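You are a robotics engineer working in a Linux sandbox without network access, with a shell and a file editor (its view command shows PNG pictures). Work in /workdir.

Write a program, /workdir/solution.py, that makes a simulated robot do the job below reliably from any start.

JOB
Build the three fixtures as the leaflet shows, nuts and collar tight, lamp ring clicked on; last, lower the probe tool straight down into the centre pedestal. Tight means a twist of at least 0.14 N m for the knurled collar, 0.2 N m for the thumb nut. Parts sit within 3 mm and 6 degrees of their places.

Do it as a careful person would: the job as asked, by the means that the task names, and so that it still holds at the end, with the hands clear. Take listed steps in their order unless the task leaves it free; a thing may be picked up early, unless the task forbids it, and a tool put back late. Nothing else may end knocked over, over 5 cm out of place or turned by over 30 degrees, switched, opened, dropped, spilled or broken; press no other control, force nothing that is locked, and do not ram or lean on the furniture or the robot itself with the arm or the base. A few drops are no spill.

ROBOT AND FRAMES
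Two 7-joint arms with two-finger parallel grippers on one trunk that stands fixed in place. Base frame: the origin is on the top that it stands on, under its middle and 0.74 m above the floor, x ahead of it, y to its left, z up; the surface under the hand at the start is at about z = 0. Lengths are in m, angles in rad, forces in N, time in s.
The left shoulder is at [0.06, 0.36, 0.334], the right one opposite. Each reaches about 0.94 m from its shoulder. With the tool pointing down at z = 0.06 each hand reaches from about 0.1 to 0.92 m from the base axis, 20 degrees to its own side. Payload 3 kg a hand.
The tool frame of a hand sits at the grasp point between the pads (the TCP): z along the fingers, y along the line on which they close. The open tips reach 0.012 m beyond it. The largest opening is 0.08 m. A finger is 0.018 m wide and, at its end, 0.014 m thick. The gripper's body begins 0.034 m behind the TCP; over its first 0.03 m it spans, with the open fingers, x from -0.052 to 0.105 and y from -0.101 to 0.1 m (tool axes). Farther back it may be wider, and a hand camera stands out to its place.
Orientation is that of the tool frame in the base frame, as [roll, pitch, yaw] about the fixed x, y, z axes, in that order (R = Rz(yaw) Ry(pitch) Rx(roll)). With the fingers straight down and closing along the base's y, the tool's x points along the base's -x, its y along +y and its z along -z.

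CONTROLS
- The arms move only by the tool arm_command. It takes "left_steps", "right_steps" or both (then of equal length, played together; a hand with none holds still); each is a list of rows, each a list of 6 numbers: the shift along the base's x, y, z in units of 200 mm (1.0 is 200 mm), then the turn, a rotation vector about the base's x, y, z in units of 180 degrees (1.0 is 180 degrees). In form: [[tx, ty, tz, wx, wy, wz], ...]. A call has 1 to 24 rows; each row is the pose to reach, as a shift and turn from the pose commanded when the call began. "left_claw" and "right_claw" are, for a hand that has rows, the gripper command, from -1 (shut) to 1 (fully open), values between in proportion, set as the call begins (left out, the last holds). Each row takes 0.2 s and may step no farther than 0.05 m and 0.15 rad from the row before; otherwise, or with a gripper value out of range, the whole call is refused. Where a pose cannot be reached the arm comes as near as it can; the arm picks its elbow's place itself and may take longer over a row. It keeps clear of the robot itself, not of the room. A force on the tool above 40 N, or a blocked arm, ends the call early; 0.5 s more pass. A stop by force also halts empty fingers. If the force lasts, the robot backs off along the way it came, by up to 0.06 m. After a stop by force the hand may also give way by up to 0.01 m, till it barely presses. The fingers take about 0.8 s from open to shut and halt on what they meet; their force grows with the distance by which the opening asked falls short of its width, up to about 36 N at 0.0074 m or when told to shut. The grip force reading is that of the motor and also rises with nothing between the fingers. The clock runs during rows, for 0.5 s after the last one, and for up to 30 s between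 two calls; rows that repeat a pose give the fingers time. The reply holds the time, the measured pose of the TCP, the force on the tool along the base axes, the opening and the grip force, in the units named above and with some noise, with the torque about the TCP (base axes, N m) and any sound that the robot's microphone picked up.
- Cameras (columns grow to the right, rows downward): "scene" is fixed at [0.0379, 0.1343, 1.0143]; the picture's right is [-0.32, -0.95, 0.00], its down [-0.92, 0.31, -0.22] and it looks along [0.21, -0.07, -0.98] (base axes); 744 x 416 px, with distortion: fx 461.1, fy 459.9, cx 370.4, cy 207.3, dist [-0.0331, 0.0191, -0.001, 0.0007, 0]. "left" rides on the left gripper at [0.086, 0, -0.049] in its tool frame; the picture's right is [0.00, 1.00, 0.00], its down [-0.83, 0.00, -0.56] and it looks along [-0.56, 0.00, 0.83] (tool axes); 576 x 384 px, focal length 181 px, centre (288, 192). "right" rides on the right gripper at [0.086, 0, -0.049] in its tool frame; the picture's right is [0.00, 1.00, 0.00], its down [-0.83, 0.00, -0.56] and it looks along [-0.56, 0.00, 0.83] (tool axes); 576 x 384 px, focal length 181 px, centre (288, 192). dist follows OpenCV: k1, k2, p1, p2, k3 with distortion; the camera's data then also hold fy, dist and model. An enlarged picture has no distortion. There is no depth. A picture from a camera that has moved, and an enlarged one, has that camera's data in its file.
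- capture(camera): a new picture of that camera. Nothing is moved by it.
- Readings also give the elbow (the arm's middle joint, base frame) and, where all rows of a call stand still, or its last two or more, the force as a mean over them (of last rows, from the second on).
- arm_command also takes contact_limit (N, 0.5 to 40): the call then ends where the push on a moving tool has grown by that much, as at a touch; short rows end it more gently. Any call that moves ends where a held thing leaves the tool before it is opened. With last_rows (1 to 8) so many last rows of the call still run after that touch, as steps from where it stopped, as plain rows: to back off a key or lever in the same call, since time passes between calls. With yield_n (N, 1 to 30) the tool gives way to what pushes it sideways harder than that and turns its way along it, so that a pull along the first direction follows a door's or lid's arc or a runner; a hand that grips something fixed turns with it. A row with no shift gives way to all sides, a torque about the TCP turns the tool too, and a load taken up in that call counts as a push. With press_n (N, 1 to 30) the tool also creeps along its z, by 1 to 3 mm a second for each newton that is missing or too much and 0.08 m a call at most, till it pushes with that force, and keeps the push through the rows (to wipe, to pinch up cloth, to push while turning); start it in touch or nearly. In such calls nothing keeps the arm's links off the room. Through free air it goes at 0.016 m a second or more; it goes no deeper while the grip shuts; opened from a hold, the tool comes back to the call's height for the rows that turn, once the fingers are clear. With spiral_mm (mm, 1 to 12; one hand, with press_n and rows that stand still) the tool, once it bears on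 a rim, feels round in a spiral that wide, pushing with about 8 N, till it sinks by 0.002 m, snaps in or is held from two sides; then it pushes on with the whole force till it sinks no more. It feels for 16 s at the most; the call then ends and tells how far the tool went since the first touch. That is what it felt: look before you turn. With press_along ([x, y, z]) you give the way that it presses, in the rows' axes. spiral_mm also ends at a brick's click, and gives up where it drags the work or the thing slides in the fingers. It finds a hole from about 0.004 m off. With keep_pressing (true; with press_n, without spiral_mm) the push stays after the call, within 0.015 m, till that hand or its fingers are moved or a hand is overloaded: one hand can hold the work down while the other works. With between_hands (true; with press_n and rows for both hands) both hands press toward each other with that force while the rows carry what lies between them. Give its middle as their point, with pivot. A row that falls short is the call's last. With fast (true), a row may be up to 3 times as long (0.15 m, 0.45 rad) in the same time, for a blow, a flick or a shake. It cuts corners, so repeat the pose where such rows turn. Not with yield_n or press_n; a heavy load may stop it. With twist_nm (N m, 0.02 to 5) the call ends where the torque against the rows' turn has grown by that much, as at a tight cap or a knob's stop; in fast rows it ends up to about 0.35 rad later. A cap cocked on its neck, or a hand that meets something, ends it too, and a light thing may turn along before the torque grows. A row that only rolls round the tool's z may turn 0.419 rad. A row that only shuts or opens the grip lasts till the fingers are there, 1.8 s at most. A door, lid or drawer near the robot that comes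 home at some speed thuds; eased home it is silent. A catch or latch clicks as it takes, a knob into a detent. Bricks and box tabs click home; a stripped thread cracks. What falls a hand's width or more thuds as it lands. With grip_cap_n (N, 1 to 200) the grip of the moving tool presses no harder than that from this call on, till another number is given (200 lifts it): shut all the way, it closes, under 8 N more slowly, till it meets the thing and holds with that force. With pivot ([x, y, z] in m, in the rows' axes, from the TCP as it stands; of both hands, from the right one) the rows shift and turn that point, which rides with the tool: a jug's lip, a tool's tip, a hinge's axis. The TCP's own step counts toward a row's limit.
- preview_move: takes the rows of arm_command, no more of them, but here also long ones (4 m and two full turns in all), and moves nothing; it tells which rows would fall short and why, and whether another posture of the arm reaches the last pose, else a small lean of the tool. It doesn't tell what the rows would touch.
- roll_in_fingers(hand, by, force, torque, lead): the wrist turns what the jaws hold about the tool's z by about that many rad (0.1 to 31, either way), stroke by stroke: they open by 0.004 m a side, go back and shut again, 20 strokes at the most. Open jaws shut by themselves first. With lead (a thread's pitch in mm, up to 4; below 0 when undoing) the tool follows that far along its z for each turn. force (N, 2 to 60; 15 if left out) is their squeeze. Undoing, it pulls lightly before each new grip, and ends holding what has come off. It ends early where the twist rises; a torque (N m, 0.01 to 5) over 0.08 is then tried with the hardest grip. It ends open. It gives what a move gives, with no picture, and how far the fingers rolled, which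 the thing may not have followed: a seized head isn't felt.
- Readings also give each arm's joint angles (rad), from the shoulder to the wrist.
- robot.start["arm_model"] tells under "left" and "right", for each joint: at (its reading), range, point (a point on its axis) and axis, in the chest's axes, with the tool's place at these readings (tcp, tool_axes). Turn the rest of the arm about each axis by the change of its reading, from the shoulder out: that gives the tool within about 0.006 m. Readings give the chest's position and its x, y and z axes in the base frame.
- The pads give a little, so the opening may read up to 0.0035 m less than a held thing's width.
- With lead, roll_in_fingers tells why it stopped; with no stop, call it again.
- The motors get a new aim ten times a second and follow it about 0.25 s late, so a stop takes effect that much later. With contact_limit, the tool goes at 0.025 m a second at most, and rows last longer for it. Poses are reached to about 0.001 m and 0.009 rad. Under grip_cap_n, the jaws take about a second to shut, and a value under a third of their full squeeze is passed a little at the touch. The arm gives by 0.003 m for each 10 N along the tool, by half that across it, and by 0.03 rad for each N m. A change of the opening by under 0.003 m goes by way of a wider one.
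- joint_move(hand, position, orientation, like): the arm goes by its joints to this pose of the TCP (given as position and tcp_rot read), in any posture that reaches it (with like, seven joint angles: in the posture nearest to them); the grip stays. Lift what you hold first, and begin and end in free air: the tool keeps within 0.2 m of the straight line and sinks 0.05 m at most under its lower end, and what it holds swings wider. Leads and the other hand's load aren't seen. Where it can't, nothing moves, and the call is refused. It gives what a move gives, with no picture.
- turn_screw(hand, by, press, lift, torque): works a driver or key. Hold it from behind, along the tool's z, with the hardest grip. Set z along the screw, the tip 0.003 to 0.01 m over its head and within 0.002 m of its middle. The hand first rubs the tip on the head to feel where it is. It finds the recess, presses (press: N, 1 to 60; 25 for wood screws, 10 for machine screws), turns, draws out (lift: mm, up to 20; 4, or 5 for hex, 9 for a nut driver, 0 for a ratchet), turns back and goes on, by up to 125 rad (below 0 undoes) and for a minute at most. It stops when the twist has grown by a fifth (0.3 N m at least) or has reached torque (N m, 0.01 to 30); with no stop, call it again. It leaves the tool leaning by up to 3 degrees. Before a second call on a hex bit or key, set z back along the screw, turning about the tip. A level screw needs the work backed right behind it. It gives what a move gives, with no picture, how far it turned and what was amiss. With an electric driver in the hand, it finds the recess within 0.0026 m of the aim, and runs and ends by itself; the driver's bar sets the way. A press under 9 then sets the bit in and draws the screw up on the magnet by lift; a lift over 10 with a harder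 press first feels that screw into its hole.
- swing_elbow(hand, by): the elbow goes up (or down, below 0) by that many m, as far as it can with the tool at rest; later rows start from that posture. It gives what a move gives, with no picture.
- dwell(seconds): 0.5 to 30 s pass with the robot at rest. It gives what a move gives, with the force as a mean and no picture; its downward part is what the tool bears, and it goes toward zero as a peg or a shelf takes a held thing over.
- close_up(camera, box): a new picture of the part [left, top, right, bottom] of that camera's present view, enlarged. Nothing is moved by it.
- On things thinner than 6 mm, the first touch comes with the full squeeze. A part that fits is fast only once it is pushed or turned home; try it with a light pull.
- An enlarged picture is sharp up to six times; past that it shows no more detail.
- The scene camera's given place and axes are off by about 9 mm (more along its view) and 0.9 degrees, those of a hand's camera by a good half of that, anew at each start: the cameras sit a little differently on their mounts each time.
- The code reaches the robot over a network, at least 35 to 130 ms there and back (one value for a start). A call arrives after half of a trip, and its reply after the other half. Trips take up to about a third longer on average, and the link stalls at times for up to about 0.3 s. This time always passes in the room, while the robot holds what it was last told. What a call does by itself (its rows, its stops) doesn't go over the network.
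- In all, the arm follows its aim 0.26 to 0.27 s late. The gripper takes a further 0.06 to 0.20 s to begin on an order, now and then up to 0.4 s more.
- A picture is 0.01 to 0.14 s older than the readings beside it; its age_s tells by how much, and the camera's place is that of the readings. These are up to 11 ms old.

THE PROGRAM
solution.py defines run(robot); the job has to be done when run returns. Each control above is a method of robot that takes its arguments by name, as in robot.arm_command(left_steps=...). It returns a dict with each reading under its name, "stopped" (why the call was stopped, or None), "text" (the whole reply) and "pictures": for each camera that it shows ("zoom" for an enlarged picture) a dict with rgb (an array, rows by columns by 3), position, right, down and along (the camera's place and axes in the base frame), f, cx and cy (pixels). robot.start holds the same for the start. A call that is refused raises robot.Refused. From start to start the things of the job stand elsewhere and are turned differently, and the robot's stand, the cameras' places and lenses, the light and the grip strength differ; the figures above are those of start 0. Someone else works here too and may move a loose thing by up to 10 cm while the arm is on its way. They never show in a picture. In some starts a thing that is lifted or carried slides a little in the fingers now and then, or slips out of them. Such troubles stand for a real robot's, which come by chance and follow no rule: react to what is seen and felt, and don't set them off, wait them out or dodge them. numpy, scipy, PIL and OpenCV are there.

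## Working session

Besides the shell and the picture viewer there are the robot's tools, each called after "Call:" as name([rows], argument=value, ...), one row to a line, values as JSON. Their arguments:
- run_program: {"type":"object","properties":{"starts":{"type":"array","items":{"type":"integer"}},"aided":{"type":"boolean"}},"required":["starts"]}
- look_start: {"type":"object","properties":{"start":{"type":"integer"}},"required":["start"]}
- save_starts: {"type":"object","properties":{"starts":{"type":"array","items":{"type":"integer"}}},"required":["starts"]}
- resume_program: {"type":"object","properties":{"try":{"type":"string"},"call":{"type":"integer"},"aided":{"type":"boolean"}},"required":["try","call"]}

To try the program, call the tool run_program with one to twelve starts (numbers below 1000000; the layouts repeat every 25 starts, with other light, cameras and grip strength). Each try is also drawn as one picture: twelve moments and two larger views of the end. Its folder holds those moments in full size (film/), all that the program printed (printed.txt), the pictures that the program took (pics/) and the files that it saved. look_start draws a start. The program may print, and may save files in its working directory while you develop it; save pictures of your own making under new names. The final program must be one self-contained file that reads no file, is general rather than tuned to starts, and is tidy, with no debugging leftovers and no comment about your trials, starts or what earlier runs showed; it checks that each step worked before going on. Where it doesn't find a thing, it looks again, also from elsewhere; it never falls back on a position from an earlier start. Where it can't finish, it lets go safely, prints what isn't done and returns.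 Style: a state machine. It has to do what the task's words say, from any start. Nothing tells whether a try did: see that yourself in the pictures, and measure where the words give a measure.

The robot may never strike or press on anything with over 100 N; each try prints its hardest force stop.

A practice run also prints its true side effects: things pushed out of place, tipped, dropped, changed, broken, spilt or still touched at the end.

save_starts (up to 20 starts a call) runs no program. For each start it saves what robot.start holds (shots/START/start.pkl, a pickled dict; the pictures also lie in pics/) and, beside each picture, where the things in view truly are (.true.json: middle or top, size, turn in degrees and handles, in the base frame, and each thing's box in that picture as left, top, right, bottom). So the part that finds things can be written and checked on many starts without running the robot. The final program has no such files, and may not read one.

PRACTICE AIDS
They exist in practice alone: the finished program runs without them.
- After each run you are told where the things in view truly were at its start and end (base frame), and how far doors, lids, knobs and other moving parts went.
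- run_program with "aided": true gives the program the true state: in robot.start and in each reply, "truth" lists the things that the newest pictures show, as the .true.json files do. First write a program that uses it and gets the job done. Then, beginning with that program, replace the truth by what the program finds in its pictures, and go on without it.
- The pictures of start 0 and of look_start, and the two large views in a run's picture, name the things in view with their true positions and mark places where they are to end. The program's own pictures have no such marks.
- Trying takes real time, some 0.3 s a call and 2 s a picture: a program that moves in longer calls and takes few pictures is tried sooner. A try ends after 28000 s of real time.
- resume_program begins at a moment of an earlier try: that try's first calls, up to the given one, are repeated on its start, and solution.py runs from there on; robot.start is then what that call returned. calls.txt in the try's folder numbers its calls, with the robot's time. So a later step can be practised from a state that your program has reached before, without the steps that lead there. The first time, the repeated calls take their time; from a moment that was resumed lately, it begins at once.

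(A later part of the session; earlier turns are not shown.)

```bash
cd /workdir; ls; ls src; wc -l src/*; cat runs/048_start17/log.txt | head -120
```

```text
__pycache__
body.py
build.sh
c8
cache
cal0.py
dev.py
ed.py
fa.py
fv.py
h1.py
hooks.py
k1.py
k2.py
kin.py
ld.py
lg
lib0.py
lq
ls1
meas.py
meas2.py
meas3.py
meas4.py
mkset.py
mont.py
mount0.pkl
mounts.pkl
o1.txt
o2.txt
o3.txt
p1.py
p10.py
p11.py
p12.py
p13.py
p14.py
p15.py
p16.py
p17.py
p18.py
p19.py
p2.py
p20.py
p3.py
p4.py
p5.py
p6.py
p7.py
p8.py
p9.py
pics
runs
s1.py
s2.py
s3.py
set.pkl
shots
solution.py
src
src_029
src_032
src_033
src_035
src_036
src_038
src_043
src_046
start0
t1.py
t10.py
t11.py
t11b.py
t12.py
t13.py
t14.py
t2.py
t3.py
t4.py
t5.py
t6.py
t7.py
t8.py
t9.py
tb.py
tb2.py
tn.py
ts.py
ts2.py
v
vis0.py
x.py
x1.py
xdrop.py
xk.py
a_head.py
b_parts.py
c_fit.py
d_find.py
e_arm.py
f_plan.py
g_job.py
   193 src/a_head.py
   124 src/b_parts.py
   280 src/c_fit.py
   308 src/d_find.py
   285 src/e_arm.py
   455 src/f_plan.py
   596 src/g_job.py
  2241 total
   #1 t1 l1  {'left_claw': -0.225} -> (474.2 357.4 303.4 y0.0 t0.1) o31.2 F[-0.4, -0.3, -0.1] T[0.02, -0.03, -0.02] q[-0.0,-0.4,0.0,2.5,0.0,1.0,-0.0] 
   #2 t3 l0 joint_move  -> (249.8 298.1 160.2 y-18.1 t49.8) o31.2 F[-0.3, 0.5, -0.2] T[0.02, -0.03, 0.02] q[0.3,-0.1,0.0,2.8,0.0,1.4,-0.0] 
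-18 45 0 rmin 136 slack 25 ['122', '137', '112', '97', '102'] the arm would meet the robot's body; short by 0.004 m and 0.
-18 45 25 rmin 137 slack 20 ['113', '126', '110', '98', '102'] the arm would meet the robot's body; short by 0.005 m and 0.
-18 45 -25 rmin 137 slack 20 ['113', '126', '110', '98', '102'] the arm would meet the robot's body; short by 0.004 m and 0.
-18 45 45 rmin 134 slack 4 ['104', '96', '107', '100', '103'] the arm would meet the robot's body; short by 0.004 m and 0.
-18 45 -45 rmin 132 slack 3 ['102', '95', '106', '99', '102'] the arm would meet the robot's body; short by 0.005 m and 0.
-18 50 0 rmin 126 slack 36 ['113', '129', '126', '97', '98'] the arm would meet the robot's body; short by 0.004 m and 0.
-18 50 25 rmin 128 slack 31 ['104', '120', '122', '96', '97'] the arm would meet the robot's body; short by 0.005 m and 0.
-18 50 -25 rmin 128 slack 31 ['104', '120', '122', '96', '97'] the arm would meet the robot's body; short by 0.006 m and 0.
-18 50 45 rmin 128 slack 18 ['97', '96', '107', '99', '100'] the arm would meet the robot's body; short by 0.004 m and 0.
-18 50 -45 rmin 126 slack 17 ['96', '95', '106', '98', '98'] the arm would meet the robot's body; short by 0.006 m and 0.
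-18 55 0 rmin 117 slack 48 ['103', '122', '124', '96', '99'] the arm would meet the robot's body; short by 0.004 m and 0.
-18 55 25 rmin 120 slack 44 ['96', '114', '121', '96', '99'] the arm would meet the robot's body; short by 0.004 m and 0.
-18 55 -25 rmin 120 slack 44 ['96', '114', '121', '96', '99'] the arm would meet the robot's body; short by 0.005 m and 0.
-18 55 45 rmin 122 slack 32 ['91', '95', '113', '99', '101'] the arm would meet the robot's body; short by 0.004 m and 0.
-18 55 -45 rmin 122 slack 32 ['91', '95', '113', '99', '101'] the arm would meet the robot's body; short by 0.004 m and 0.
   #3 t15 l0 joint_move  -> (159.5 186.6 160.1 y-60.0 t50.3) o31.2 F[-0.4, -0.8, -0.1] T[-0.02, 0.0, -0.01] q[1.0,-0.1,0.0,2.8,0.0,1.4,-0.0] 
-60 45 0 rmin 136 slack 25 ['122', '137', '112', '97', '102'] the arm would meet the robot's body; short by 0.005 m and 0.
-60 45 25 rmin 139 slack 21 ['115', '127', '111', '99', '104'] the arm would meet the robot's body; short by 0.004 m and 0.
-60 45 -25 rmin 139 slack 21 ['115', '127', '111', '99', '104'] the arm would meet the robot's body; short by 0.004 m and 0.
-60 45 45 rmin 134 slack 4 ['104', '96', '107', '100', '103'] the arm would meet the robot's body; short by 0.005 m and 0.
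-60 45 -45 rmin 134 slack 4 ['104', '96', '107', '100', '103'] the arm would meet the robot's body; short by 0.005 m and 0.
-60 50 0 rmin 126 slack 36 ['113', '129', '126', '97', '98'] the arm would meet the robot's body; short by 0.005 m and 0.
-60 50 25 rmin 129 slack 33 ['106', '121', '124', '98', '99'] the arm would meet the robot's body; short by 0.005 m and 0.
-60 50 -25 rmin 129 slack 33 ['106', '121', '124', '98', '99'] the arm would meet the robot's body; short by 0.005 m and 0.
-60 50 45 rmin 128 slack 18 ['97', '96', '107', '99', '100'] the arm would meet the robot's body; short by 0.006 m and 0.
-60 50 -45 rmin 128 slack 18 ['97', '96', '107', '99', '100'] the arm would meet the robot's body; short by 0.005 m and 0.
-60 55 0 rmin 117 slack 48 ['103', '122', '124', '96', '99'] the arm would meet the robot's body; short by 0.005 m and 0.
-60 55 25 rmin 122 slack 45 ['98', '115', '123', '98', '101'] the arm would meet the robot's body; short by 0.004 m and 0.
-60 55 -25 rmin 120 slack 44 ['96', '114', '121', '96', '99'] the arm would meet the robot's body; short by 0.005 m and 0.
-60 55 45 rmin 122 slack 32 ['91', '95', '113', '99', '101'] the arm would meet the robot's body; short by 0.006 m and 0.
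-60 55 -45 rmin 122 slack 32 ['91', '95', '113', '99', '101'] the arm would meet the robot's body; short by 0.006 m and 0.
   #4 t28 l0 joint_move  -> (256.9 325.3 159.9 y-10.1 t50.1) o31.2 F[-0.2, -0.6, 0.7] T[0.0, 0.02, 0.04] q[0.2,-0.1,0.0,2.8,0.0,1.4,-0.0] 
   #5 t30 l0 joint_move  -> (213.2 488.6 160.3 y40.0 t50.1) o31.2 F[-0.5, 0.3, 0.1] T[-0.01, 0.01, 0.02] q[-0.7,-0.1,-0.0,2.8,-0.0,1.4,0.0] 
40 45 0 rmin 128 slack 18 ['114', '129', '104', '90', '95'] the arm would meet the robot's body; short by 0.005 m and 0.
40 45 25 rmin 131 slack 15 ['107', '120', '104', '92', '96'] the arm would meet the robot's body; short by 0.004 m and 0.
40 45 -25 rmin 129 slack 13 ['106', '119', '102', '90', '94'] the arm would meet the robot's body; short by 0.005 m and 0.
40 45 45 rmin 128 slack -1 ['97', '92', '102', '94', '97'] the arm would meet the robot's body; short by 0.004 m and 0.
40 45 -45 rmin 125 slack -3 ['94', '90', '99', '91', '94'] the arm would meet the robot's body; short by 0.006 m and 0.
40 50 0 rmin 118 slack 29 ['105', '122', '118', '89', '90'] the arm would meet the robot's body; short by 0.005 m and 0.
40 50 25 rmin 122 slack 26 ['98', '114', '116', '90', '91'] the arm would meet the robot's body; short by 0.005 m and 0.
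40 50 -25 rmin 122 slack 26 ['98', '114', '116', '90', '91'] the arm would meet the robot's body; short by 0.005 m and 0.
40 50 45 rmin 122 slack 13 ['91', '91', '103', '93', '94'] the arm would meet the robot's body; short by 0.004 m and 0.
40 50 -45 rmin 120 slack 12 ['89', '90', '102', '91', '92'] the arm would meet the robot's body; short by 0.005 m and 0.
40 55 0 rmin 109 slack 41 ['96', '114', '116', '88', '91'] the arm would meet the robot's body; short by 0.005 m and 0.
40 55 25 rmin 112 slack 38 ['89', '106', '114', '89', '91'] the arm would meet the robot's body; short by 0.005 m and 0.
40 55 -25 rmin 114 slack 39 ['90', '108', '115', '90', '93'] the arm would meet the robot's body; short by 0.004 m and 0.
40 55 45 rmin 114 slack 26 ['83', '90', '108', '91', '93'] the arm would meet the robot's body; short by 0.004 m and 0.
40 55 -45 rmin 114 slack 26 ['83', '90', '108', '91', '93'] the arm would meet the robot's body; short by 0.005 m and 0.
```

```bash
cd /workdir; cat src/a_head.py src/b_parts.py; cat x.py
```

```text
"""Builds the three fixtures of the FIXTURE ROW leaflet with two arms and their hand cameras."""
from collections import namedtuple
from copy import copy
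from enum import Enum
from functools import cached_property, lru_cache
from itertools import chain, islice, product

import cv2
import numpy as np
from scipy.optimize import least_squares
from scipy.spatial import cKDTree
from scipy.spatial.transform import Rotation

MM = 0.001
DEG = np.pi / 180
UP = np.array([0.0, 0.0, 1.0])
HANDS = ("left", "right")


# ---------------------------------------------------------------- geometry

def turn(vector):
    return Rotation.from_rotvec(vector).as_matrix()


def turn_of(matrix):
    return Rotation.from_matrix(matrix).as_rotvec()


def wrap(angle, period=2 * np.pi):
    return (angle + period / 2) % period - period / 2


def easiest(rated):
    """The items of these pairs (cost, item), the cheapest first."""
    return [entry[1] for entry in sorted(rated, key=lambda entry: entry[0])]


def unit(vector):
    return vector / np.linalg.norm(vector, axis=-1, keepdims=True)


class Pose:
    """A rigid placement: a position p and a rotation R."""

    def __init__(self, p=(0, 0, 0), R=None):
        self.p = np.array(p, float)
        self.R = np.eye(3) if R is None else R

    @staticmethod
    def level(p, yaw):
        return Pose(p, turn(UP * yaw))

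    def __mul__(self, other):
        return Pose(self.p + self.R @ other.p, self.R @ other.R)

    def inv(self):
        return Pose(-self.p @ self.R, self.R.T)

    def to_world(self, points):
        return np.asarray(points) @ self.R.T + self.p

    def to_local(self, points):
        return (np.asarray(points) - self.p) @ self.R

    def shifted(self, offset):
        return Pose(self.p + offset, self.R)

    def turned(self, rotation, about):
        """The pose turned by a rotation vector in its own axes, about a point in its own frame."""
        R = turn(rotation)
        return self * Pose(about - R @ about, R)

    @property
    def yaw(self):
        return np.arctan2(self.R[1, 0] - self.R[0, 1], self.R[0, 0] + self.R[1, 1])

    @property
    def tilt(self):
        return np.arccos(np.clip(self.R[2, 2], -1, 1))


class Prism:
    """An upright prism with a rounded-rectangle outline, given in mm.

    kind: "solid" has edges and hides things, "bulk" only hides things,
    "rim" is the mouth of a hole, "under" one in the underside, "line" is a printed outline
    and "print" a patch with lettering or screws.
    """

    def __init__(self, kind, u, v, half_u, half_v, corner, low, high):
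        self.kind = kind
        self.centre = np.array([u, v]) * MM
        self.half = np.array([half_u, half_v]) * MM
        self.corner, self.low, self.high = corner * MM, low * MM, high * MM
        self.measures = np.r_[self.centre, self.half - self.corner, self.corner, (low + high) * MM / 2, (high - low) * MM / 2]

    @cached_property
    def rims(self):
        """Points round the prism's lower and upper edges."""
        xy = self.outline(self.half.min() / 6)[0]
        return np.vstack([np.c_[xy, np.full(len(xy), z)] for z in (self.low, self.high)])

    def outline(self, spacing):
        """Points round the outline and the outward normal at each."""
        a, b = self.half - self.corner
        points, normals = [], []
        for k, (su, sv) in enumerate(((1, 1), (-1, 1), (-1, -1), (1, -1))):
            if self.corner > 0.4 * MM:
                n = max(int(self.corner * np.pi / 2 / spacing), 5 if max(a, b) < 1e-6 else 1)
                angle = (k + (np.arange(n) + 0.5) / n) * np.pi / 2
                normals.append(np.c_[np.cos(angle), np.sin(angle)])
                points.append([su * a, sv * b] + self.corner * normals[-1])
            normal = np.array([(su - sv) / 2, (su + sv) / 2])
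            half_side, along = (a, [1, 0]) if normal[1] else (b, [0, 1])
            n = int(2 * half_side / spacing + 0.5)
            if n:
                steps = ((np.arange(n) + 0.5) / n * 2 - 1) * half_side
                normals.append(np.tile(normal, (n, 1)))
                points.append(normal * self.half + steps[:, None] * along)
        return np.vstack(points) + self.centre, np.vstack(normals)


def box(half_u, half_v, corner, low, high, u=0, v=0, kind="solid"):
    return Prism(kind, u, v, half_u, half_v, corner, low, high)


def rod(radius, low, high, u=0, v=0, kind="solid"):
    return Prism(kind, u, v, radius, radius, radius, low, high)


def hole(radius, z, u=0, v=0):
    return Prism("rim", u, v, radius, radius, radius, z, z)


def bore(radius, u=0, v=0):
    return Prism("under", u, v, radius, radius, radius, 0, 0)


def pocket(half_u, half_v, corner, z, u=0, v=0, kind="rim"):
    return Prism(kind, u, v, half_u, half_v, corner, z, z)


def bodies(shape):
    return [prism for prism in shape if prism.kind in ("solid", "bulk")]


def shape_size(shape):
    """How far the shape reaches from its upright axis."""
    return max(np.linalg.norm(np.abs(p.centre) + p.half - p.corner) + p.corner for p in shape)


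def moved(shape, u, z):
    """A copy of the shape, shifted by so many mm."""
    return [Prism(p.kind, p.centre[0] / MM + u, p.centre[1] / MM, *p.half / MM, p.corner / MM, p.low / MM + z, p.high / MM + z)
            for p in shape]


def skin(shape, spacing=3 * MM):
    """Points spread over the walls and tops of a shape."""
    points = []
    for prism in bodies(shape):
        rim = prism.outline(spacing)[0]
        for z in np.linspace(prism.low, prism.high, int((prism.high - prism.low) / (8 * MM)) + 2):
            points.append(np.c_[rim, np.full(len(rim), z)])
        top = step_grid(*((half, 8 * MM) for half in prism.half), 0) + np.r_[prism.centre, prism.high]
        points.append(top[distance([prism], top) < 1e-6])
    return np.vstack(points)


def distance(shape, points):
    """Signed distance of each point (last axis x, y, z) from the shape."""
    x, y, z = np.reshape(points, (-1, 3)).T.astype(np.float32, order="C")
    u, v, half_u, half_v, corner, middle, half_height = np.float32([prism.measures for prism in bodies(shape)]).T[..., None]

    def beyond(a, b):
        return np.sqrt(np.maximum(a, 0) ** 2 + np.maximum(b, 0) ** 2) + np.minimum(np.maximum(a, b), 0)

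    side = beyond(np.abs(x - u) - half_u, np.abs(y - v) - half_v) - corner
    return beyond(side, np.abs(z - middle) - half_height).min(0).reshape(np.shape(points)[:-1])


def nearby(points, centre, radius):
    """Those of the points that are within the radius of the centre, seen from above."""
    return points[(points[:, 0] - centre[0]) ** 2 + (points[:, 1] - centre[1]) ** 2 < radius ** 2]


def step_grid(*ranges):
    """All combinations of the ranges, each a (limit, stride) pair or 0."""
    lines = [np.arange(-round(r[0] / r[1]), round(r[0] / r[1]) + 1) * r[1] if r else [0.0] for r in ranges]
    return np.stack(np.meshgrid(*lines, indexing="ij"), -1).reshape(-1, len(ranges))


# ---------------------------------------------------------------- the things of the job
# Sizes in mm. A thing's frame has its origin under its middle, u along the row and v away from the robot.

class Kind:
    """What a thing looks like.

    face: the height of the outline by which it is searched for.
    period: the turn after which it looks the same (0 for a round thing).
    paint: a prism inside it, on whose outline the colour is read.
    tint: its colour against the table's, as log red/green and log blue/green.
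    topples: the turns about u and v, in degrees, after which it can also lie still.
    """

    def __init__(self, name, shape, face=0, period=360, paint=None, tint=(0, 0), topples=()):
        self.name, self.shape, self.paint, self.tint = name, shape, paint, np.array(tint)
        self.face, self.period = face * MM, period * DEG
        self.height = max(prism.high for prism in shape)
        self.middle = UP * self.height / 2
        self.size = shape_size(shape)
        self.reach = np.hypot(self.size, self.height / 2)
        self.skin = skin(shape)
        self.rests = [self.grounded(Pose(-self.middle).turned(np.r_[angles, 0] * DEG, self.middle)) for angles in [(0, 0), *topples]]

    def attitudes(self, stride):
        """Poses with the thing's middle at the origin, turned every way."""
        for tilt in np.linspace(0, np.pi, round(np.pi / stride) + 1):
            yaws = np.linspace(0, 2 * np.pi, max(round(2 * np.pi * np.sin(tilt) / stride), 1), endpoint=False)
            for yaw, spin in product(yaws, np.arange(0, max(self.period - DEG, DEG), stride)):
                yield Pose((0, 0, 0), turn(UP * yaw) @ turn([tilt, 0, 0]) @ turn(UP * spin)) * Pose(-self.middle)

    def grounded(self, pose, level=0.0):
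        """The pose shifted up or down so that the thing's lowest point is at this level."""
        return pose.shifted(UP * (level - self.lowest(pose)))

    def at_rest(self, pose):
        """The thing let down to lie still in the nearest way that it can, with its middle over the origin."""
        ups = [turn(UP * yaw) @ rest.R[2] for rest in self.rests for yaw in np.arange(0, 2 * np.pi, self.period or DEG)]
        up = pose.R @ max(ups, key=lambda up: up @ pose.R[2])
        R = turn(np.cross(up, UP) / np.sinc(np.arccos(min(up[2], 1)) / np.pi)) @ pose.R
        return self.grounded(Pose(-R @ self.middle, R))

    def lowest(self, pose):
        return pose.to_world(self.skin)[:, 2].min()


SIDE, OVER = (90, 0), (180, 0)
RUST, BRASS, RED = (0.6, -0.38), (0.22, -0.7), (1.2, 0.08)
BASE_PLATE = Kind("base plate", [
    box(178.4, 58.3, 0, 0, 12, v=0.6), pocket(46.7, 26.7, 0, 12, u=-118, kind="line"),
    pocket(31.7, 40.75, 0, 12, v=11, kind="line"), pocket(52.7, 26.7, 0, 12, u=122, kind="line"),
    rod(2.5, 12, 20.5, -158, -18, "bulk"), rod(2.5, 12, 22, -22.2, 0, "bulk"), rod(2.5, 12, 22, 22.2, 0, "bulk"),
    rod(2.5, 12, 19.5, 106, 0, "bulk"), rod(3, 12, 37, -86.2, 0, "bulk"), rod(3, 12, 38, 158.7, 0, "bulk"),
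    pocket(178, 9, 0, 12, v=-48, kind="print"), *(pocket(6, 6, 0, 12, u, 50, "print") for u in (-169, 169))],
    12, 360, pocket(170, 50, 0, 10))
PARTS_RACK = Kind("parts rack", [box(84.5, 16.5, 0, 3, 13.5), box(98.5, 16.6, 0, 0, 3)],
                  13.5, 180, pocket(80, 13, 0, 8), RUST)
TOOL_RACK = Kind("tool rack", [box(84, 14, 0, 38.4, 49.5), box(98, 14, 0, 0, 3),
                               box(3, 14, 0, 3, 38.4, u=-81), box(3, 14, 0, 3, 38.4, u=81)],
                 49.5, 180, pocket(80, 11, 0, 42), RUST)
LEAFLET = Kind("leaflet", [box(210, 148.5, 0, -1, 0, v=148.5)])
LEAFLET.skin += UP * 4 * MM  # a wider berth, since a hand's edge could pass between the points of so large a face
LEAFLET_SLOPE = 62 * DEG
STAND = Kind("plate stand", [box(28, 15, 0, 0, 3), box(2, 15, 0, 3, 11, u=-11), box(2, 15, 0, 3, 11, u=11)],
             3, 180, pocket(25, 12, 0, 2), RUST)

ROTARY = Kind("rotary base", [
    box(46, 26, 3, 0, 12), hole(10.3, 12, -14), hole(3.7, 12, 32), hole(2.8, 12, -40, -18),
    rod(1.9, 12, 16.3, -30, 12), rod(1.9, 12, 16.3, 2, -12), bore(3.4, 32), bore(2.85, -40, -18)],
    12, 360, pocket(42, 22, 0, 9), topples=[OVER])
NEST = Kind("nest base", [
    box(51.7, 25.8, 3, 0, 12.5), pocket(31.4, 20.45, 0, 12.6, u=-16), hole(3, 8.6, -16), hole(3.55, 12.6, 36.5),
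    bore(3.45, -16), bore(3.3, 36.5)], 12.6, 360, pocket(48, 22, 0, 9), topples=[OVER])
PEDESTAL = Kind("pedestal block", [
    box(30.4, 39.9, 3, 0, 5.1), box(13.4, 13.4, 0, 5.1, 33.5, v=-11), rod(11, 33.5, 39.7, 0, -11),
    hole(8.85, 39.7, 0, -11), rod(9.1, 5.1, 15, 0, 25.3), hole(7.5, 15, 0, 25.3),
    hole(3.1, 5.1, -22.5, -11), hole(3.1, 5.1, 22.5, -11), bore(3.1, -22.5, -11), bore(3.1, 22.5, -11)],
    5.1, 360, pocket(27, 36, 0, 4), topples=[(117, 0), (0, 120), (0, -120), (-144, 0)])
HOUSING = Kind("reader housing", [
    box(30.8, 19.9, 4, 0, 14.4), pocket(26.9, 16, 2, 14.4), hole(2.9, 12.9, 16, 5)],
    14.4, 360, pocket(26, 16, 0, 12), (0.12, -0.7), [OVER])
STEEL = Kind("steel plate", [
    box(21.8, 18.85, 2, 0, 4.9), hole(10.85, 4.9), hole(2.8, 4.9, -16, 12), hole(2.8, 4.9, 16, -12),
    bore(10.85), bore(2.8, -16, 12), bore(2.8, 16, -12)], 4.9, 180, pocket(18, 15, 8, 4), topples=[OVER])
NUTS = [Kind(name, [rod(12.2, 7, 16.9), hole(3.25, 16.9), rod(7.45, 0, 7), bore(4.2)], 16.9, 0, hole(8, 15), BRASS, [(57, 0), SIDE, OVER])
        for name in ("first thumb nut", "second thumb nut")]
BLUE_RING = Kind("blue ring", [rod(14.9, 0, 9), hole(11, 9), bore(11)], 9, 0, hole(13, 8), (-0.68, 0.56), [SIDE])
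LAMP_RING = Kind("lamp ring", [rod(11.3, 0.1, 9.3), hole(3.15, 9.5), bore(9.6)], 9.5, 0, hole(7.5, 9), RED, [SIDE, OVER])
COLLAR = Kind("knurled collar", [rod(13.65, 0, 13), hole(8.8, 13), bore(11.2)], 13, 0, hole(11.2, 12), topples=[SIDE, OVER])
CELL = Kind("green cell", [rod(7.1, 17.5, 23.4), rod(2.1, 23.4, 24.8), rod(7.1, 0, 17.5), bore(6.6)],
            23.4, 0, hole(3, 22), topples=[SIDE])
CHROME = Kind("chrome barrel", [rod(9.9, 12.3, 35.3), hole(8.2, 36), hole(7.15, 35.2), rod(9.9, 1, 12.3), bore(9),
                                rod(8.7, 0, 1, kind="bulk")],
              36, 0, hole(8.5, 35), topples=[SIDE, OVER])
CORE = Kind("brass core", [rod(8.9, 23.6, 30.8), pocket(1.75, 4.5, 0, 30.8), rod(6.85, 0.9, 23.6), bore(6.1),
                           rod(5.8, 0, 1, kind="bulk")], 30.8, 180, hole(6.5, 29), BRASS, [(85, 0), OVER])
CONTACT = Kind("spring contact", [rod(5.4, 0.9, 36.7), rod(1.75, 36.7, 40.1), bore(4.6), rod(4.3, 0, 1, kind="bulk")],
               37, 0, hole(3.5, 25), RED, [SIDE])
BARREL = Kind("pedestal barrel", [rod(8.55, 0, 61.8), hole(2.4, 62), bore(5.85)], 62, 0, hole(5.5, 60), topples=[SIDE, OVER])
PROBE = Kind("probe tool", [
    box(14.6, 9.9, 3.5, 51.5, 64), box(9.1, 7.8, 0, 47, 51.5), box(6.35, 6.35, 0, 35.4, 47), rod(1.1, 0, 35.4),
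    pocket(3.8, 5.7, 0, 64, u=-8.3), pocket(3.8, 5.7, 0, 64, u=8.3), box(20.5, 1.5, 0, 54, 58, kind="bulk")],
    64, 180, pocket(11, 7, 0, 60), topples=[(87, 0), OVER])
KEY = Kind("key tool", [
    box(15.7, 10.7, 3.5, 45.2, 61.3), box(10.8, 9.1, 0, 39.6, 45.2), box(8.35, 8.35, 0, 24.5, 39.6),
    box(1.33, 3.9, 0, 0, 24.5), pocket(3.8, 5.7, 0, 61.3, u=-9.5), pocket(3.8, 5.7, 0, 61.3, u=9.5),
    box(21.5, 1.5, 0, 50, 54, kind="bulk")], 61.3, 180, pocket(12, 8, 0, 57), topples=[(84, 0), OVER])
STYLUS = Kind("stylus tool", [
    box(13.8, 10.35, 3.5, 53.6, 68.7), box(8.9, 8.9, 0, 49, 53.6), box(7.1, 7.1, 0, 38, 49), rod(2.44, 0, 38),
    pocket(3.8, 5.7, 0, 68.7, u=-7.55), pocket(3.8, 5.7, 0, 68.7, u=7.55), box(19.5, 1.5, 0, 58, 62, kind="bulk")],
    68.7, 180, pocket(10, 7, 0, 64), topples=[(84, 0), OVER])
TOOLS = (PROBE, KEY, STYLUS)

# What each rack holds: the part, its place along the rack and the height of its foot.
SLOTS = {PARTS_RACK: ((CHROME, -63, 4), (CORE, -21, 4), (CONTACT, 21, 4), (BARREL, 63, 4)),
         TOOL_RACK: ((PROBE, -56, 14.5), (KEY, 0, 25.5), (STYLUS, 56, 12))}


class Thing:
    """A thing of some kind and where it was last seen."""

    def __init__(self, kind, pose):
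        self.kind, self.pose, self.points = kind, pose, pose.to_world(kind.skin)


def run(robot):
    job=Job(robot); arm=job.arms[0]
    arm.move(arm.pose.shifted(UP*0.03),opening=0.031)
    def P(r,b,lean,rel,z=0.015): return hand_pose(arm.base+turn(UP*b*DEG)[:,0]*r+UP*z,(b+rel)*DEG,lean*DEG)
    for b in (-18,-60,40):
        top=P(0.2,b,50,0,0.16)
        arm.swing(top,arm.posture([top])[0])
        for lean,rel in product((45,50,55),(0,25,-25,45,-45)):
            lo,hi,why=0.07,0.17,''
            for _ in range(6):
                r=(lo+hi)/2; h=P(r,b,lean,rel)
                poses=arm.trace((arm.aim,h*Pose(UP*0.07),h*HOVER,h),(0.02,0.14)); rows=poses[:0:-(len(poses)//25+1)][::-1]
                t=robot.preview_move(**arm.steps(poses[0],rows))['text']
                if 'every row is in reach' in t: hi=r
                else: lo=r; why=t
            h=P(hi,b,lean,rel); pts=h.to_world(skin(gripper(0.031))); rr=np.linalg.norm((pts-arm.base)[:,:2],axis=1)
            bands=['%.0f'%(rr[(pts[:,2]>=a)&(pts[:,2]<c)].min(initial=1)*1000) for a,c in((0,.03),(.03,.07),(.07,.1),(.1,.13),(.13,.17))]
            log(b,lean,rel,'rmin %.0f'%(hi*1000),'slack %.0f'%(arm.slack(h)*1000),bands,re.sub(r'.*\(row \d+: ','',why)[:60])
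```

```bash
cd /workdir; cat src/c_fit.py
```

```text
# ---------------------------------------------------------------- pictures and edge fitting

class View:
    """One picture, with the place of the hand that took it and of the camera on that hand."""

    def __init__(self, picture, hand, mount, blockers=()):
        self.f = picture["f"]
        self.middle = np.array([picture["cx"], picture["cy"]]) - 0.5
        self.size = np.array(picture["rgb"].shape[1::-1])
        self.hand, self.camera = hand, hand * mount
        self.blockers, self.known, self.fields = list(blockers), np.zeros(self.size[::-1], np.float32), {}
        self.smooth = cv2.GaussianBlur(picture["rgb"].astype(np.float32), (0, 0), 0.8)
        self.grey = np.median(np.log(self.smooth[::6, ::6].reshape(-1, 3) + 8), 0)

    def behind(self, blockers):
        """The same view, with more things (pose, shape) in the way."""
        view = copy(self)
        view.blockers = self.blockers + blockers
        return view

    def hull(self, points):
        """The pixels within the outline of the points."""
        mask, (pixels, depth) = np.zeros(self.size[::-1], np.uint8), self.project(points)
        if depth.max() > 0.03:
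            cv2.fillConvexPoly(mask, cv2.convexHull(np.round(pixels[depth > 0.03]).astype(np.int32)), 1)
        return mask > 0

    def silhouette(self, pose, shape):
        """The pixels that the shape covers."""
        return np.any([self.hull(pose.to_world(prism.rims)) for prism in shape if prism.kind in ("solid", "bulk", "print")], 0)

    def field(self, blur):
        """The directions of the edges that are not yet accounted for, blurred by so many pixels."""
        if blur not in self.fields:
            self.fields[blur] = edge_field(self.smooth, self.known, blur)
        return self.fields[blur]

    def project(self, points, camera=None):
        q = (camera or self.camera).to_local(points)
        depth = np.maximum(q[..., 2], 1e-3)
        return self.middle + self.f * q[..., :2] / depth[..., None], depth

    def inside(self, pixels, margin=2):
        return ((pixels >= margin) & (pixels <= self.size - 1 - margin)).all(-1)

    def sample(self, pixels, image=None):
        pixels = np.clip(pixels, -9, 9999).astype(np.float32)
        flat = pixels.reshape(len(pixels), -1, 2)
        image = self.smooth if image is None else image
        found = cv2.remap(image, flat, None, cv2.INTER_LINEAR, borderMode=cv2.BORDER_REPLICATE)
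        return found.reshape(pixels.shape[:-1] + image.shape[2:])

    def on_plane(self, pixels, z):
        rays = np.c_[(np.atleast_2d(pixels) - self.middle) / self.f, np.ones(len(np.atleast_2d(pixels)))]
        rays = rays @ self.camera.R.T
        return self.camera.p + rays * ((z - self.camera.p[2]) / rays[:, 2:])


def given_camera(picture):
    axes = np.array([picture["right"], picture["down"], picture["along"]], float).T
    return Pose(picture["position"], Rotation.from_matrix(axes).as_matrix())


RAY_STEPS = np.array([1.2, 2.2, 3.5, 5, 7, 10, 13, 17, 21, 26, 32, 38, 45, 53, 62, 72]) * MM


def hidden(points, eye, pose, shape, margin):
    """Which points the shape at this pose hides from the eye."""
    points, eye = pose.to_local(points), pose.to_local(eye)
    rays, covered = unit(eye - points), np.zeros(len(points), bool)
    gaps = distance(shape, points[:, None] + rays[:, None] * (np.array([9, 27, 45, 63]) * MM)[:, None])
    near = gaps.min(1, initial=1) < 9 * MM + margin
    covered[near] = distance(shape, points[near, None] + rays[near, None] * RAY_STEPS[:, None]).min(1, initial=1) < margin
    return covered


def visible_edges(shape, pose, view, spacing):
    """The shape's edge points that the view sees: points and tangents (part frame), prism numbers."""
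    eye = pose.to_local(view.camera.p)
    points, tangents, owners = [], [], []
    for number, prism in enumerate(shape):
        if prism.kind in ("bulk", "print"):
            continue
        xy, normals = prism.outline(spacing)
        along = np.c_[-normals[:, 1], normals[:, 0], np.zeros(len(xy))]
        facing = ((eye[:2] - xy) * normals).sum(1) > 0.15 * np.abs(eye[2] - prism.low)
        every = np.ones(len(xy), bool)
        face_on = (eye[2] > prism.high) != (prism.kind == "under")
        rings = [(prism.high, every if face_on else facing & (prism.kind == "solid"))]
        if prism.kind == "solid":
            rings.append((prism.low, facing if eye[2] > prism.low else every))
            fine, outward = prism.outline(0.15 * MM if prism.corner > 0.4 * MM else spacing)
            if (np.abs(eye[:2] - prism.centre) > prism.half).any():
                ahead = prism.centre - eye[:2]
                rays = fine - eye[:2]
                bearing = np.arctan2(rays @ [-ahead[1], ahead[0]], rays @ ahead)
                heights = np.arange(prism.low + 0.8 * MM, prism.high - 0.7 * MM, spacing)
                if np.linalg.norm(ahead) > 0.3 * abs(eye[2] - prism.high):
                    for k in (bearing.argmin(), bearing.argmax()):
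                        points.append(np.c_[np.tile(fine[k], (len(heights), 1)), heights])
                        tangents.append(np.tile(UP, (len(heights), 1)))
                        owners.append(np.full(len(heights), number))
        for z, keep in rings:
            points.append(np.c_[xy, np.full(len(xy), z)][keep])
            tangents.append(along[keep])
            owners.append(np.full(keep.sum(), number))
    points, tangents, owners = np.vstack(points), np.vstack(tangents), np.concatenate(owners)
    world = pose.to_world(points)
    recessed = np.array([prism.kind == "rim" for prism in shape])[owners] & (distance(shape, points) < -MM)
    keep = view.inside(view.project(world)[0], 4) & (recessed | ~hidden(world, view.camera.p, pose, shape, -0.25 * MM))
    for other_pose, other_shape in view.blockers:
        keep &= ~hidden(world, view.camera.p, other_pose, other_shape, 0.5 * MM)
    return points[keep], tangents[keep], owners[keep]


class Edges:
    """The edge strength across each visible edge point of a shape in one view."""

    def __init__(self, shape, pose, view, reach, spacing):
        self.view = view
        self.points, tangents, self.owners = visible_edges(shape, pose, view, spacing)
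        if len(self.points) == 0:
            return
        world = pose.to_world(self.points)
        self.pixels, depth = view.project(world)
        along = unit(view.project(world + tangents @ pose.R.T * 0.1 * MM)[0] - self.pixels + 1e-9)
        self.normals = along[:, ::-1] * [1, -1]
        self.scale = depth / view.f
        width = min(reach / np.median(self.scale) + 1.5, 110)
        self.offsets = np.arange(-round(2 * width), round(2 * width) + 1) / 2
        wide = np.arange(-round(2 * width) - 6, round(2 * width) + 7) / 2
        spots = self.pixels[:, None] + wide[:, None] * self.normals[:, None]
        profile = sum(view.sample(spots + k * along[:, None]) for k in (-1.5, 0, 1.5)) / 3
        before, after = profile[:, 3:-9], profile[:, 9:-3]
        self.response = np.linalg.norm(after - before, axis=-1)
        level = np.maximum(np.linalg.norm(before, axis=-1), np.linalg.norm(after, axis=-1))
        self.strength = self.response / (level + 40)
        printed = np.array([prism.kind == "line" for prism in shape])[self.owners]
        if printed.any():
            grey = profile[printed].mean(-1)
            self.response[printed] = (grey[:, :-12] + grey[:, 12:]) / 2 - grey[:, 6:-6]
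            sides = np.minimum(grey[:, :-12], grey[:, 12:])
            self.strength[printed] = np.maximum(sides - grey[:, 6:-6], 0) / (sides + 25)
        self.strength *= view.inside(spots[:, 6:-6]) * (1 - view.sample(spots[:, 6:-6], view.known))

    def match(self, reach):
        """For each point the best edge near it: its pixel and how much it counts."""
        r, rows = self.response, np.arange(len(self.points))
        peak = np.zeros(r.shape, bool)
        peak[:, 1:-1] = (r[:, 1:-1] >= r[:, :-2]) & (r[:, 1:-1] > r[:, 2:])
        distance = self.offsets * self.scale[:, None]
        width = np.maximum(reach, 1.5 * self.scale)[:, None]
        merit = peak * self.strength / (self.strength + 0.25) * np.exp(-(distance / width) ** 2)
        k = np.clip(merit.argmax(1), 1, r.shape[1] - 2)
        left, top, right = r[rows, k - 1], r[rows, k], r[rows, k + 1]
        nudge = np.clip((left - right) / np.minimum(2 * (left - 2 * top + right), -1e-6), -0.5, 0.5)
        self.found = self.pixels + (self.offsets[k] + nudge / 2)[:, None] * self.normals
        self.weight = np.clip((self.strength[rows, k] - 0.025) / 0.07, 0, 1) * peak[rows, k]

    def errors(self, pose, camera=None):
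        pixels = self.view.project(pose.to_world(self.points), camera)[0]
        return ((pixels - self.found) * self.normals).sum(1) * self.scale


def nudged(pose, step, axes, pivot):
    """The pose shifted and turned by a step of six numbers, given along axes and about a pivot."""
    R = turn(axes @ step[3:])
    return Pose(pivot + R @ (pose.p - pivot) + axes @ step[:3], R @ pose.R)


# The share of a shape's edges that a picture confirms by chance.
CHANCE = 0.38


class Fit:
    """A fitted pose, with the share of the expected edges that the pictures confirm."""

    def __init__(self, pose, support, count):
        self.pose, self.support, self.count = pose, support, count

    @property
    def evidence(self):
        """By how many points the confirmed edges outweigh the missing ones."""
        return (self.support - CHANCE) * self.count


def fit_shape(shape, guess, views, spread, reach=1.5 * MM, axes=None, pivot=None):
    """Fits a shape to the edges in the views. spread: how far each of the six freedoms may be off."""
    axes = np.eye(3) if axes is None else axes
    pivot = guess.p if pivot is None else pivot
    spread = np.maximum(np.array(spread, float), 1e-7)
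    spacing = np.clip(shape_size(shape) / 25, 0.6 * MM, 5 * MM)
    step = np.zeros(6)
    reaches = [r for r in np.array([5, 3, 2, 1.2, 0.8]) * MM if r < reach]
    for reach in [reach] + reaches + [0.5 * MM, 0.4 * MM]:
        pose = nudged(guess, step, axes, pivot)
        sets = [Edges(shape, pose, view, 1.5 * reach, spacing) for view in views]
        sets = [edges for edges in sets if len(edges.points)]
        if not sets:
            return Fit(guess, 0.0, 0)
        for edges in sets:
            edges.match(reach)
        weight = np.concatenate([edges.weight for edges in sets])
        pixel = np.concatenate([edges.scale for edges in sets])

        def errors(trial):
            placed = nudged(guess, trial, axes, pivot)
            return np.concatenate([edges.errors(placed) for edges in sets])

        error = errors(step)
        slope = np.array([errors(step + 1e-5 * e) - error for e in np.eye(6)]).T / 1e-5
        noise = np.maximum(reach / 2.5, 0.6 * pixel)
        change = np.zeros(6)
        for _ in range(6):
            w = 0.15 * weight / (noise ** 2 + (error + slope @ change) ** 2)
            system = slope.T @ (slope * w[:, None]) + np.diag(spread ** -2)
            change = np.linalg.solve(system, -slope.T @ (w * error) - step / spread ** 2)
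        step = step + change
    confirmed = (np.abs(errors(step)) < np.maximum(0.45 * MM, 1.1 * pixel)) * np.minimum(2 * weight, 1)
    known = np.concatenate([edges.view.sample(edges.pixels, edges.view.known) for edges in sets])
    return Fit(nudged(guess, step, axes, pivot), float(np.mean(np.maximum(confirmed, known * CHANCE))), len(confirmed))


def shifted_samples(image, view, points, shifts):
    """The image's values at the points, in one row for each shift of them."""
    x, y, z = np.float32(view.camera.to_local(points).T[:, None]) + np.float32(shifts @ view.camera.R).T[..., None]
    scale = view.f / np.maximum(z, 1e-3)
    return cv2.remap(image, x * scale + float(view.middle[0]), y * scale + float(view.middle[1]), cv2.INTER_LINEAR)


def scan_scores(shape, guess, views, steps, axes, pivot, blur=0.45 * MM):
    """How well the shape's edges match after each of many small steps (rows of six numbers)."""
    score = np.zeros(len(steps))
    for view in views:
        points, tangents, _ = visible_edges(shape, guess, view, max(shape_size(shape) / 14, 2.2 * blur))
        if len(points) == 0:
            continue
        world = guess.to_world(points)
        pixels = view.project(world)[0]
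        along = unit(view.project(world + tangents @ guess.R.T * 0.1 * MM)[0] - pixels + 1e-9)
        doubled = np.float32([along[:, 1] ** 2 - along[:, 0] ** 2, -2 * along[:, 0] * along[:, 1]])
        field = view.field(round(max(blur * view.f / view.project(pivot)[1], 0.7), 1))
        for rotation in np.unique(steps[:, 3:], axis=0):
            chosen = np.flatnonzero((steps[:, 3:] == rotation).all(1))
            turned = nudged(guess, np.r_[0, 0, 0, rotation], axes, pivot)
            found = shifted_samples(field, view, turned.to_world(points), steps[chosen, :3] @ axes.T)
            score[chosen] += np.maximum(found[..., 0] * doubled[0] + found[..., 1] * doubled[1], 0).mean(1)
    return score


def scan_shape(shape, guess, views, steps, axes=None, pivot=None, keep=1):
    """Tries many small steps (rows of six numbers) and returns the poses whose edges match best."""
    axes = np.eye(3) if axes is None else axes
    pivot = guess.p if pivot is None else pivot
    size, score = shape_size(shape), scan_scores(shape, guess, views, steps, axes, pivot)
    weights = np.array([1, 1, 1, size, size, size])
    best = []
    while len(best) < keep and score.max() > -1:
        k = score.argmax()
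        best.append(nudged(guess, steps[k], axes, pivot))
        score[np.linalg.norm((steps - steps[k]) * weights, axis=1) < 2.2 * MM] = -1
    return best or [guess]


def edge_field(image, known, blur):
    """Edge direction at each pixel as a doubled angle, its length saturating with contrast."""
    gx, gy = (cv2.Sobel(image, cv2.CV_32F, *d, ksize=3, scale=0.125) for d in ((1, 0), (0, 1)))
    xx, yy, xy = (gx * gx).sum(-1), (gy * gy).sum(-1), (gx * gy).sum(-1)
    floor = (0.03 * np.linalg.norm(image, axis=-1) + 1.5) ** 2
    field = np.dstack([xx - yy, 2 * xy]) * ((1 - known) / (xx + yy + floor))[..., None]
    return cv2.GaussianBlur(field.astype(np.float32), (0, 0), blur)


def search_shape(shape, guess, views, steps, spread, axes=None, pivot=None, keep=3):
    """A scan followed by a fit of its best results."""
    starts = scan_shape(shape, guess, views, steps, axes, pivot, keep)
    fits = [fit_shape(shape, start, views, spread, 1.2 * MM, axes, pivot) for start in starts]
    return max(fits, key=lambda fit: fit.support)
```

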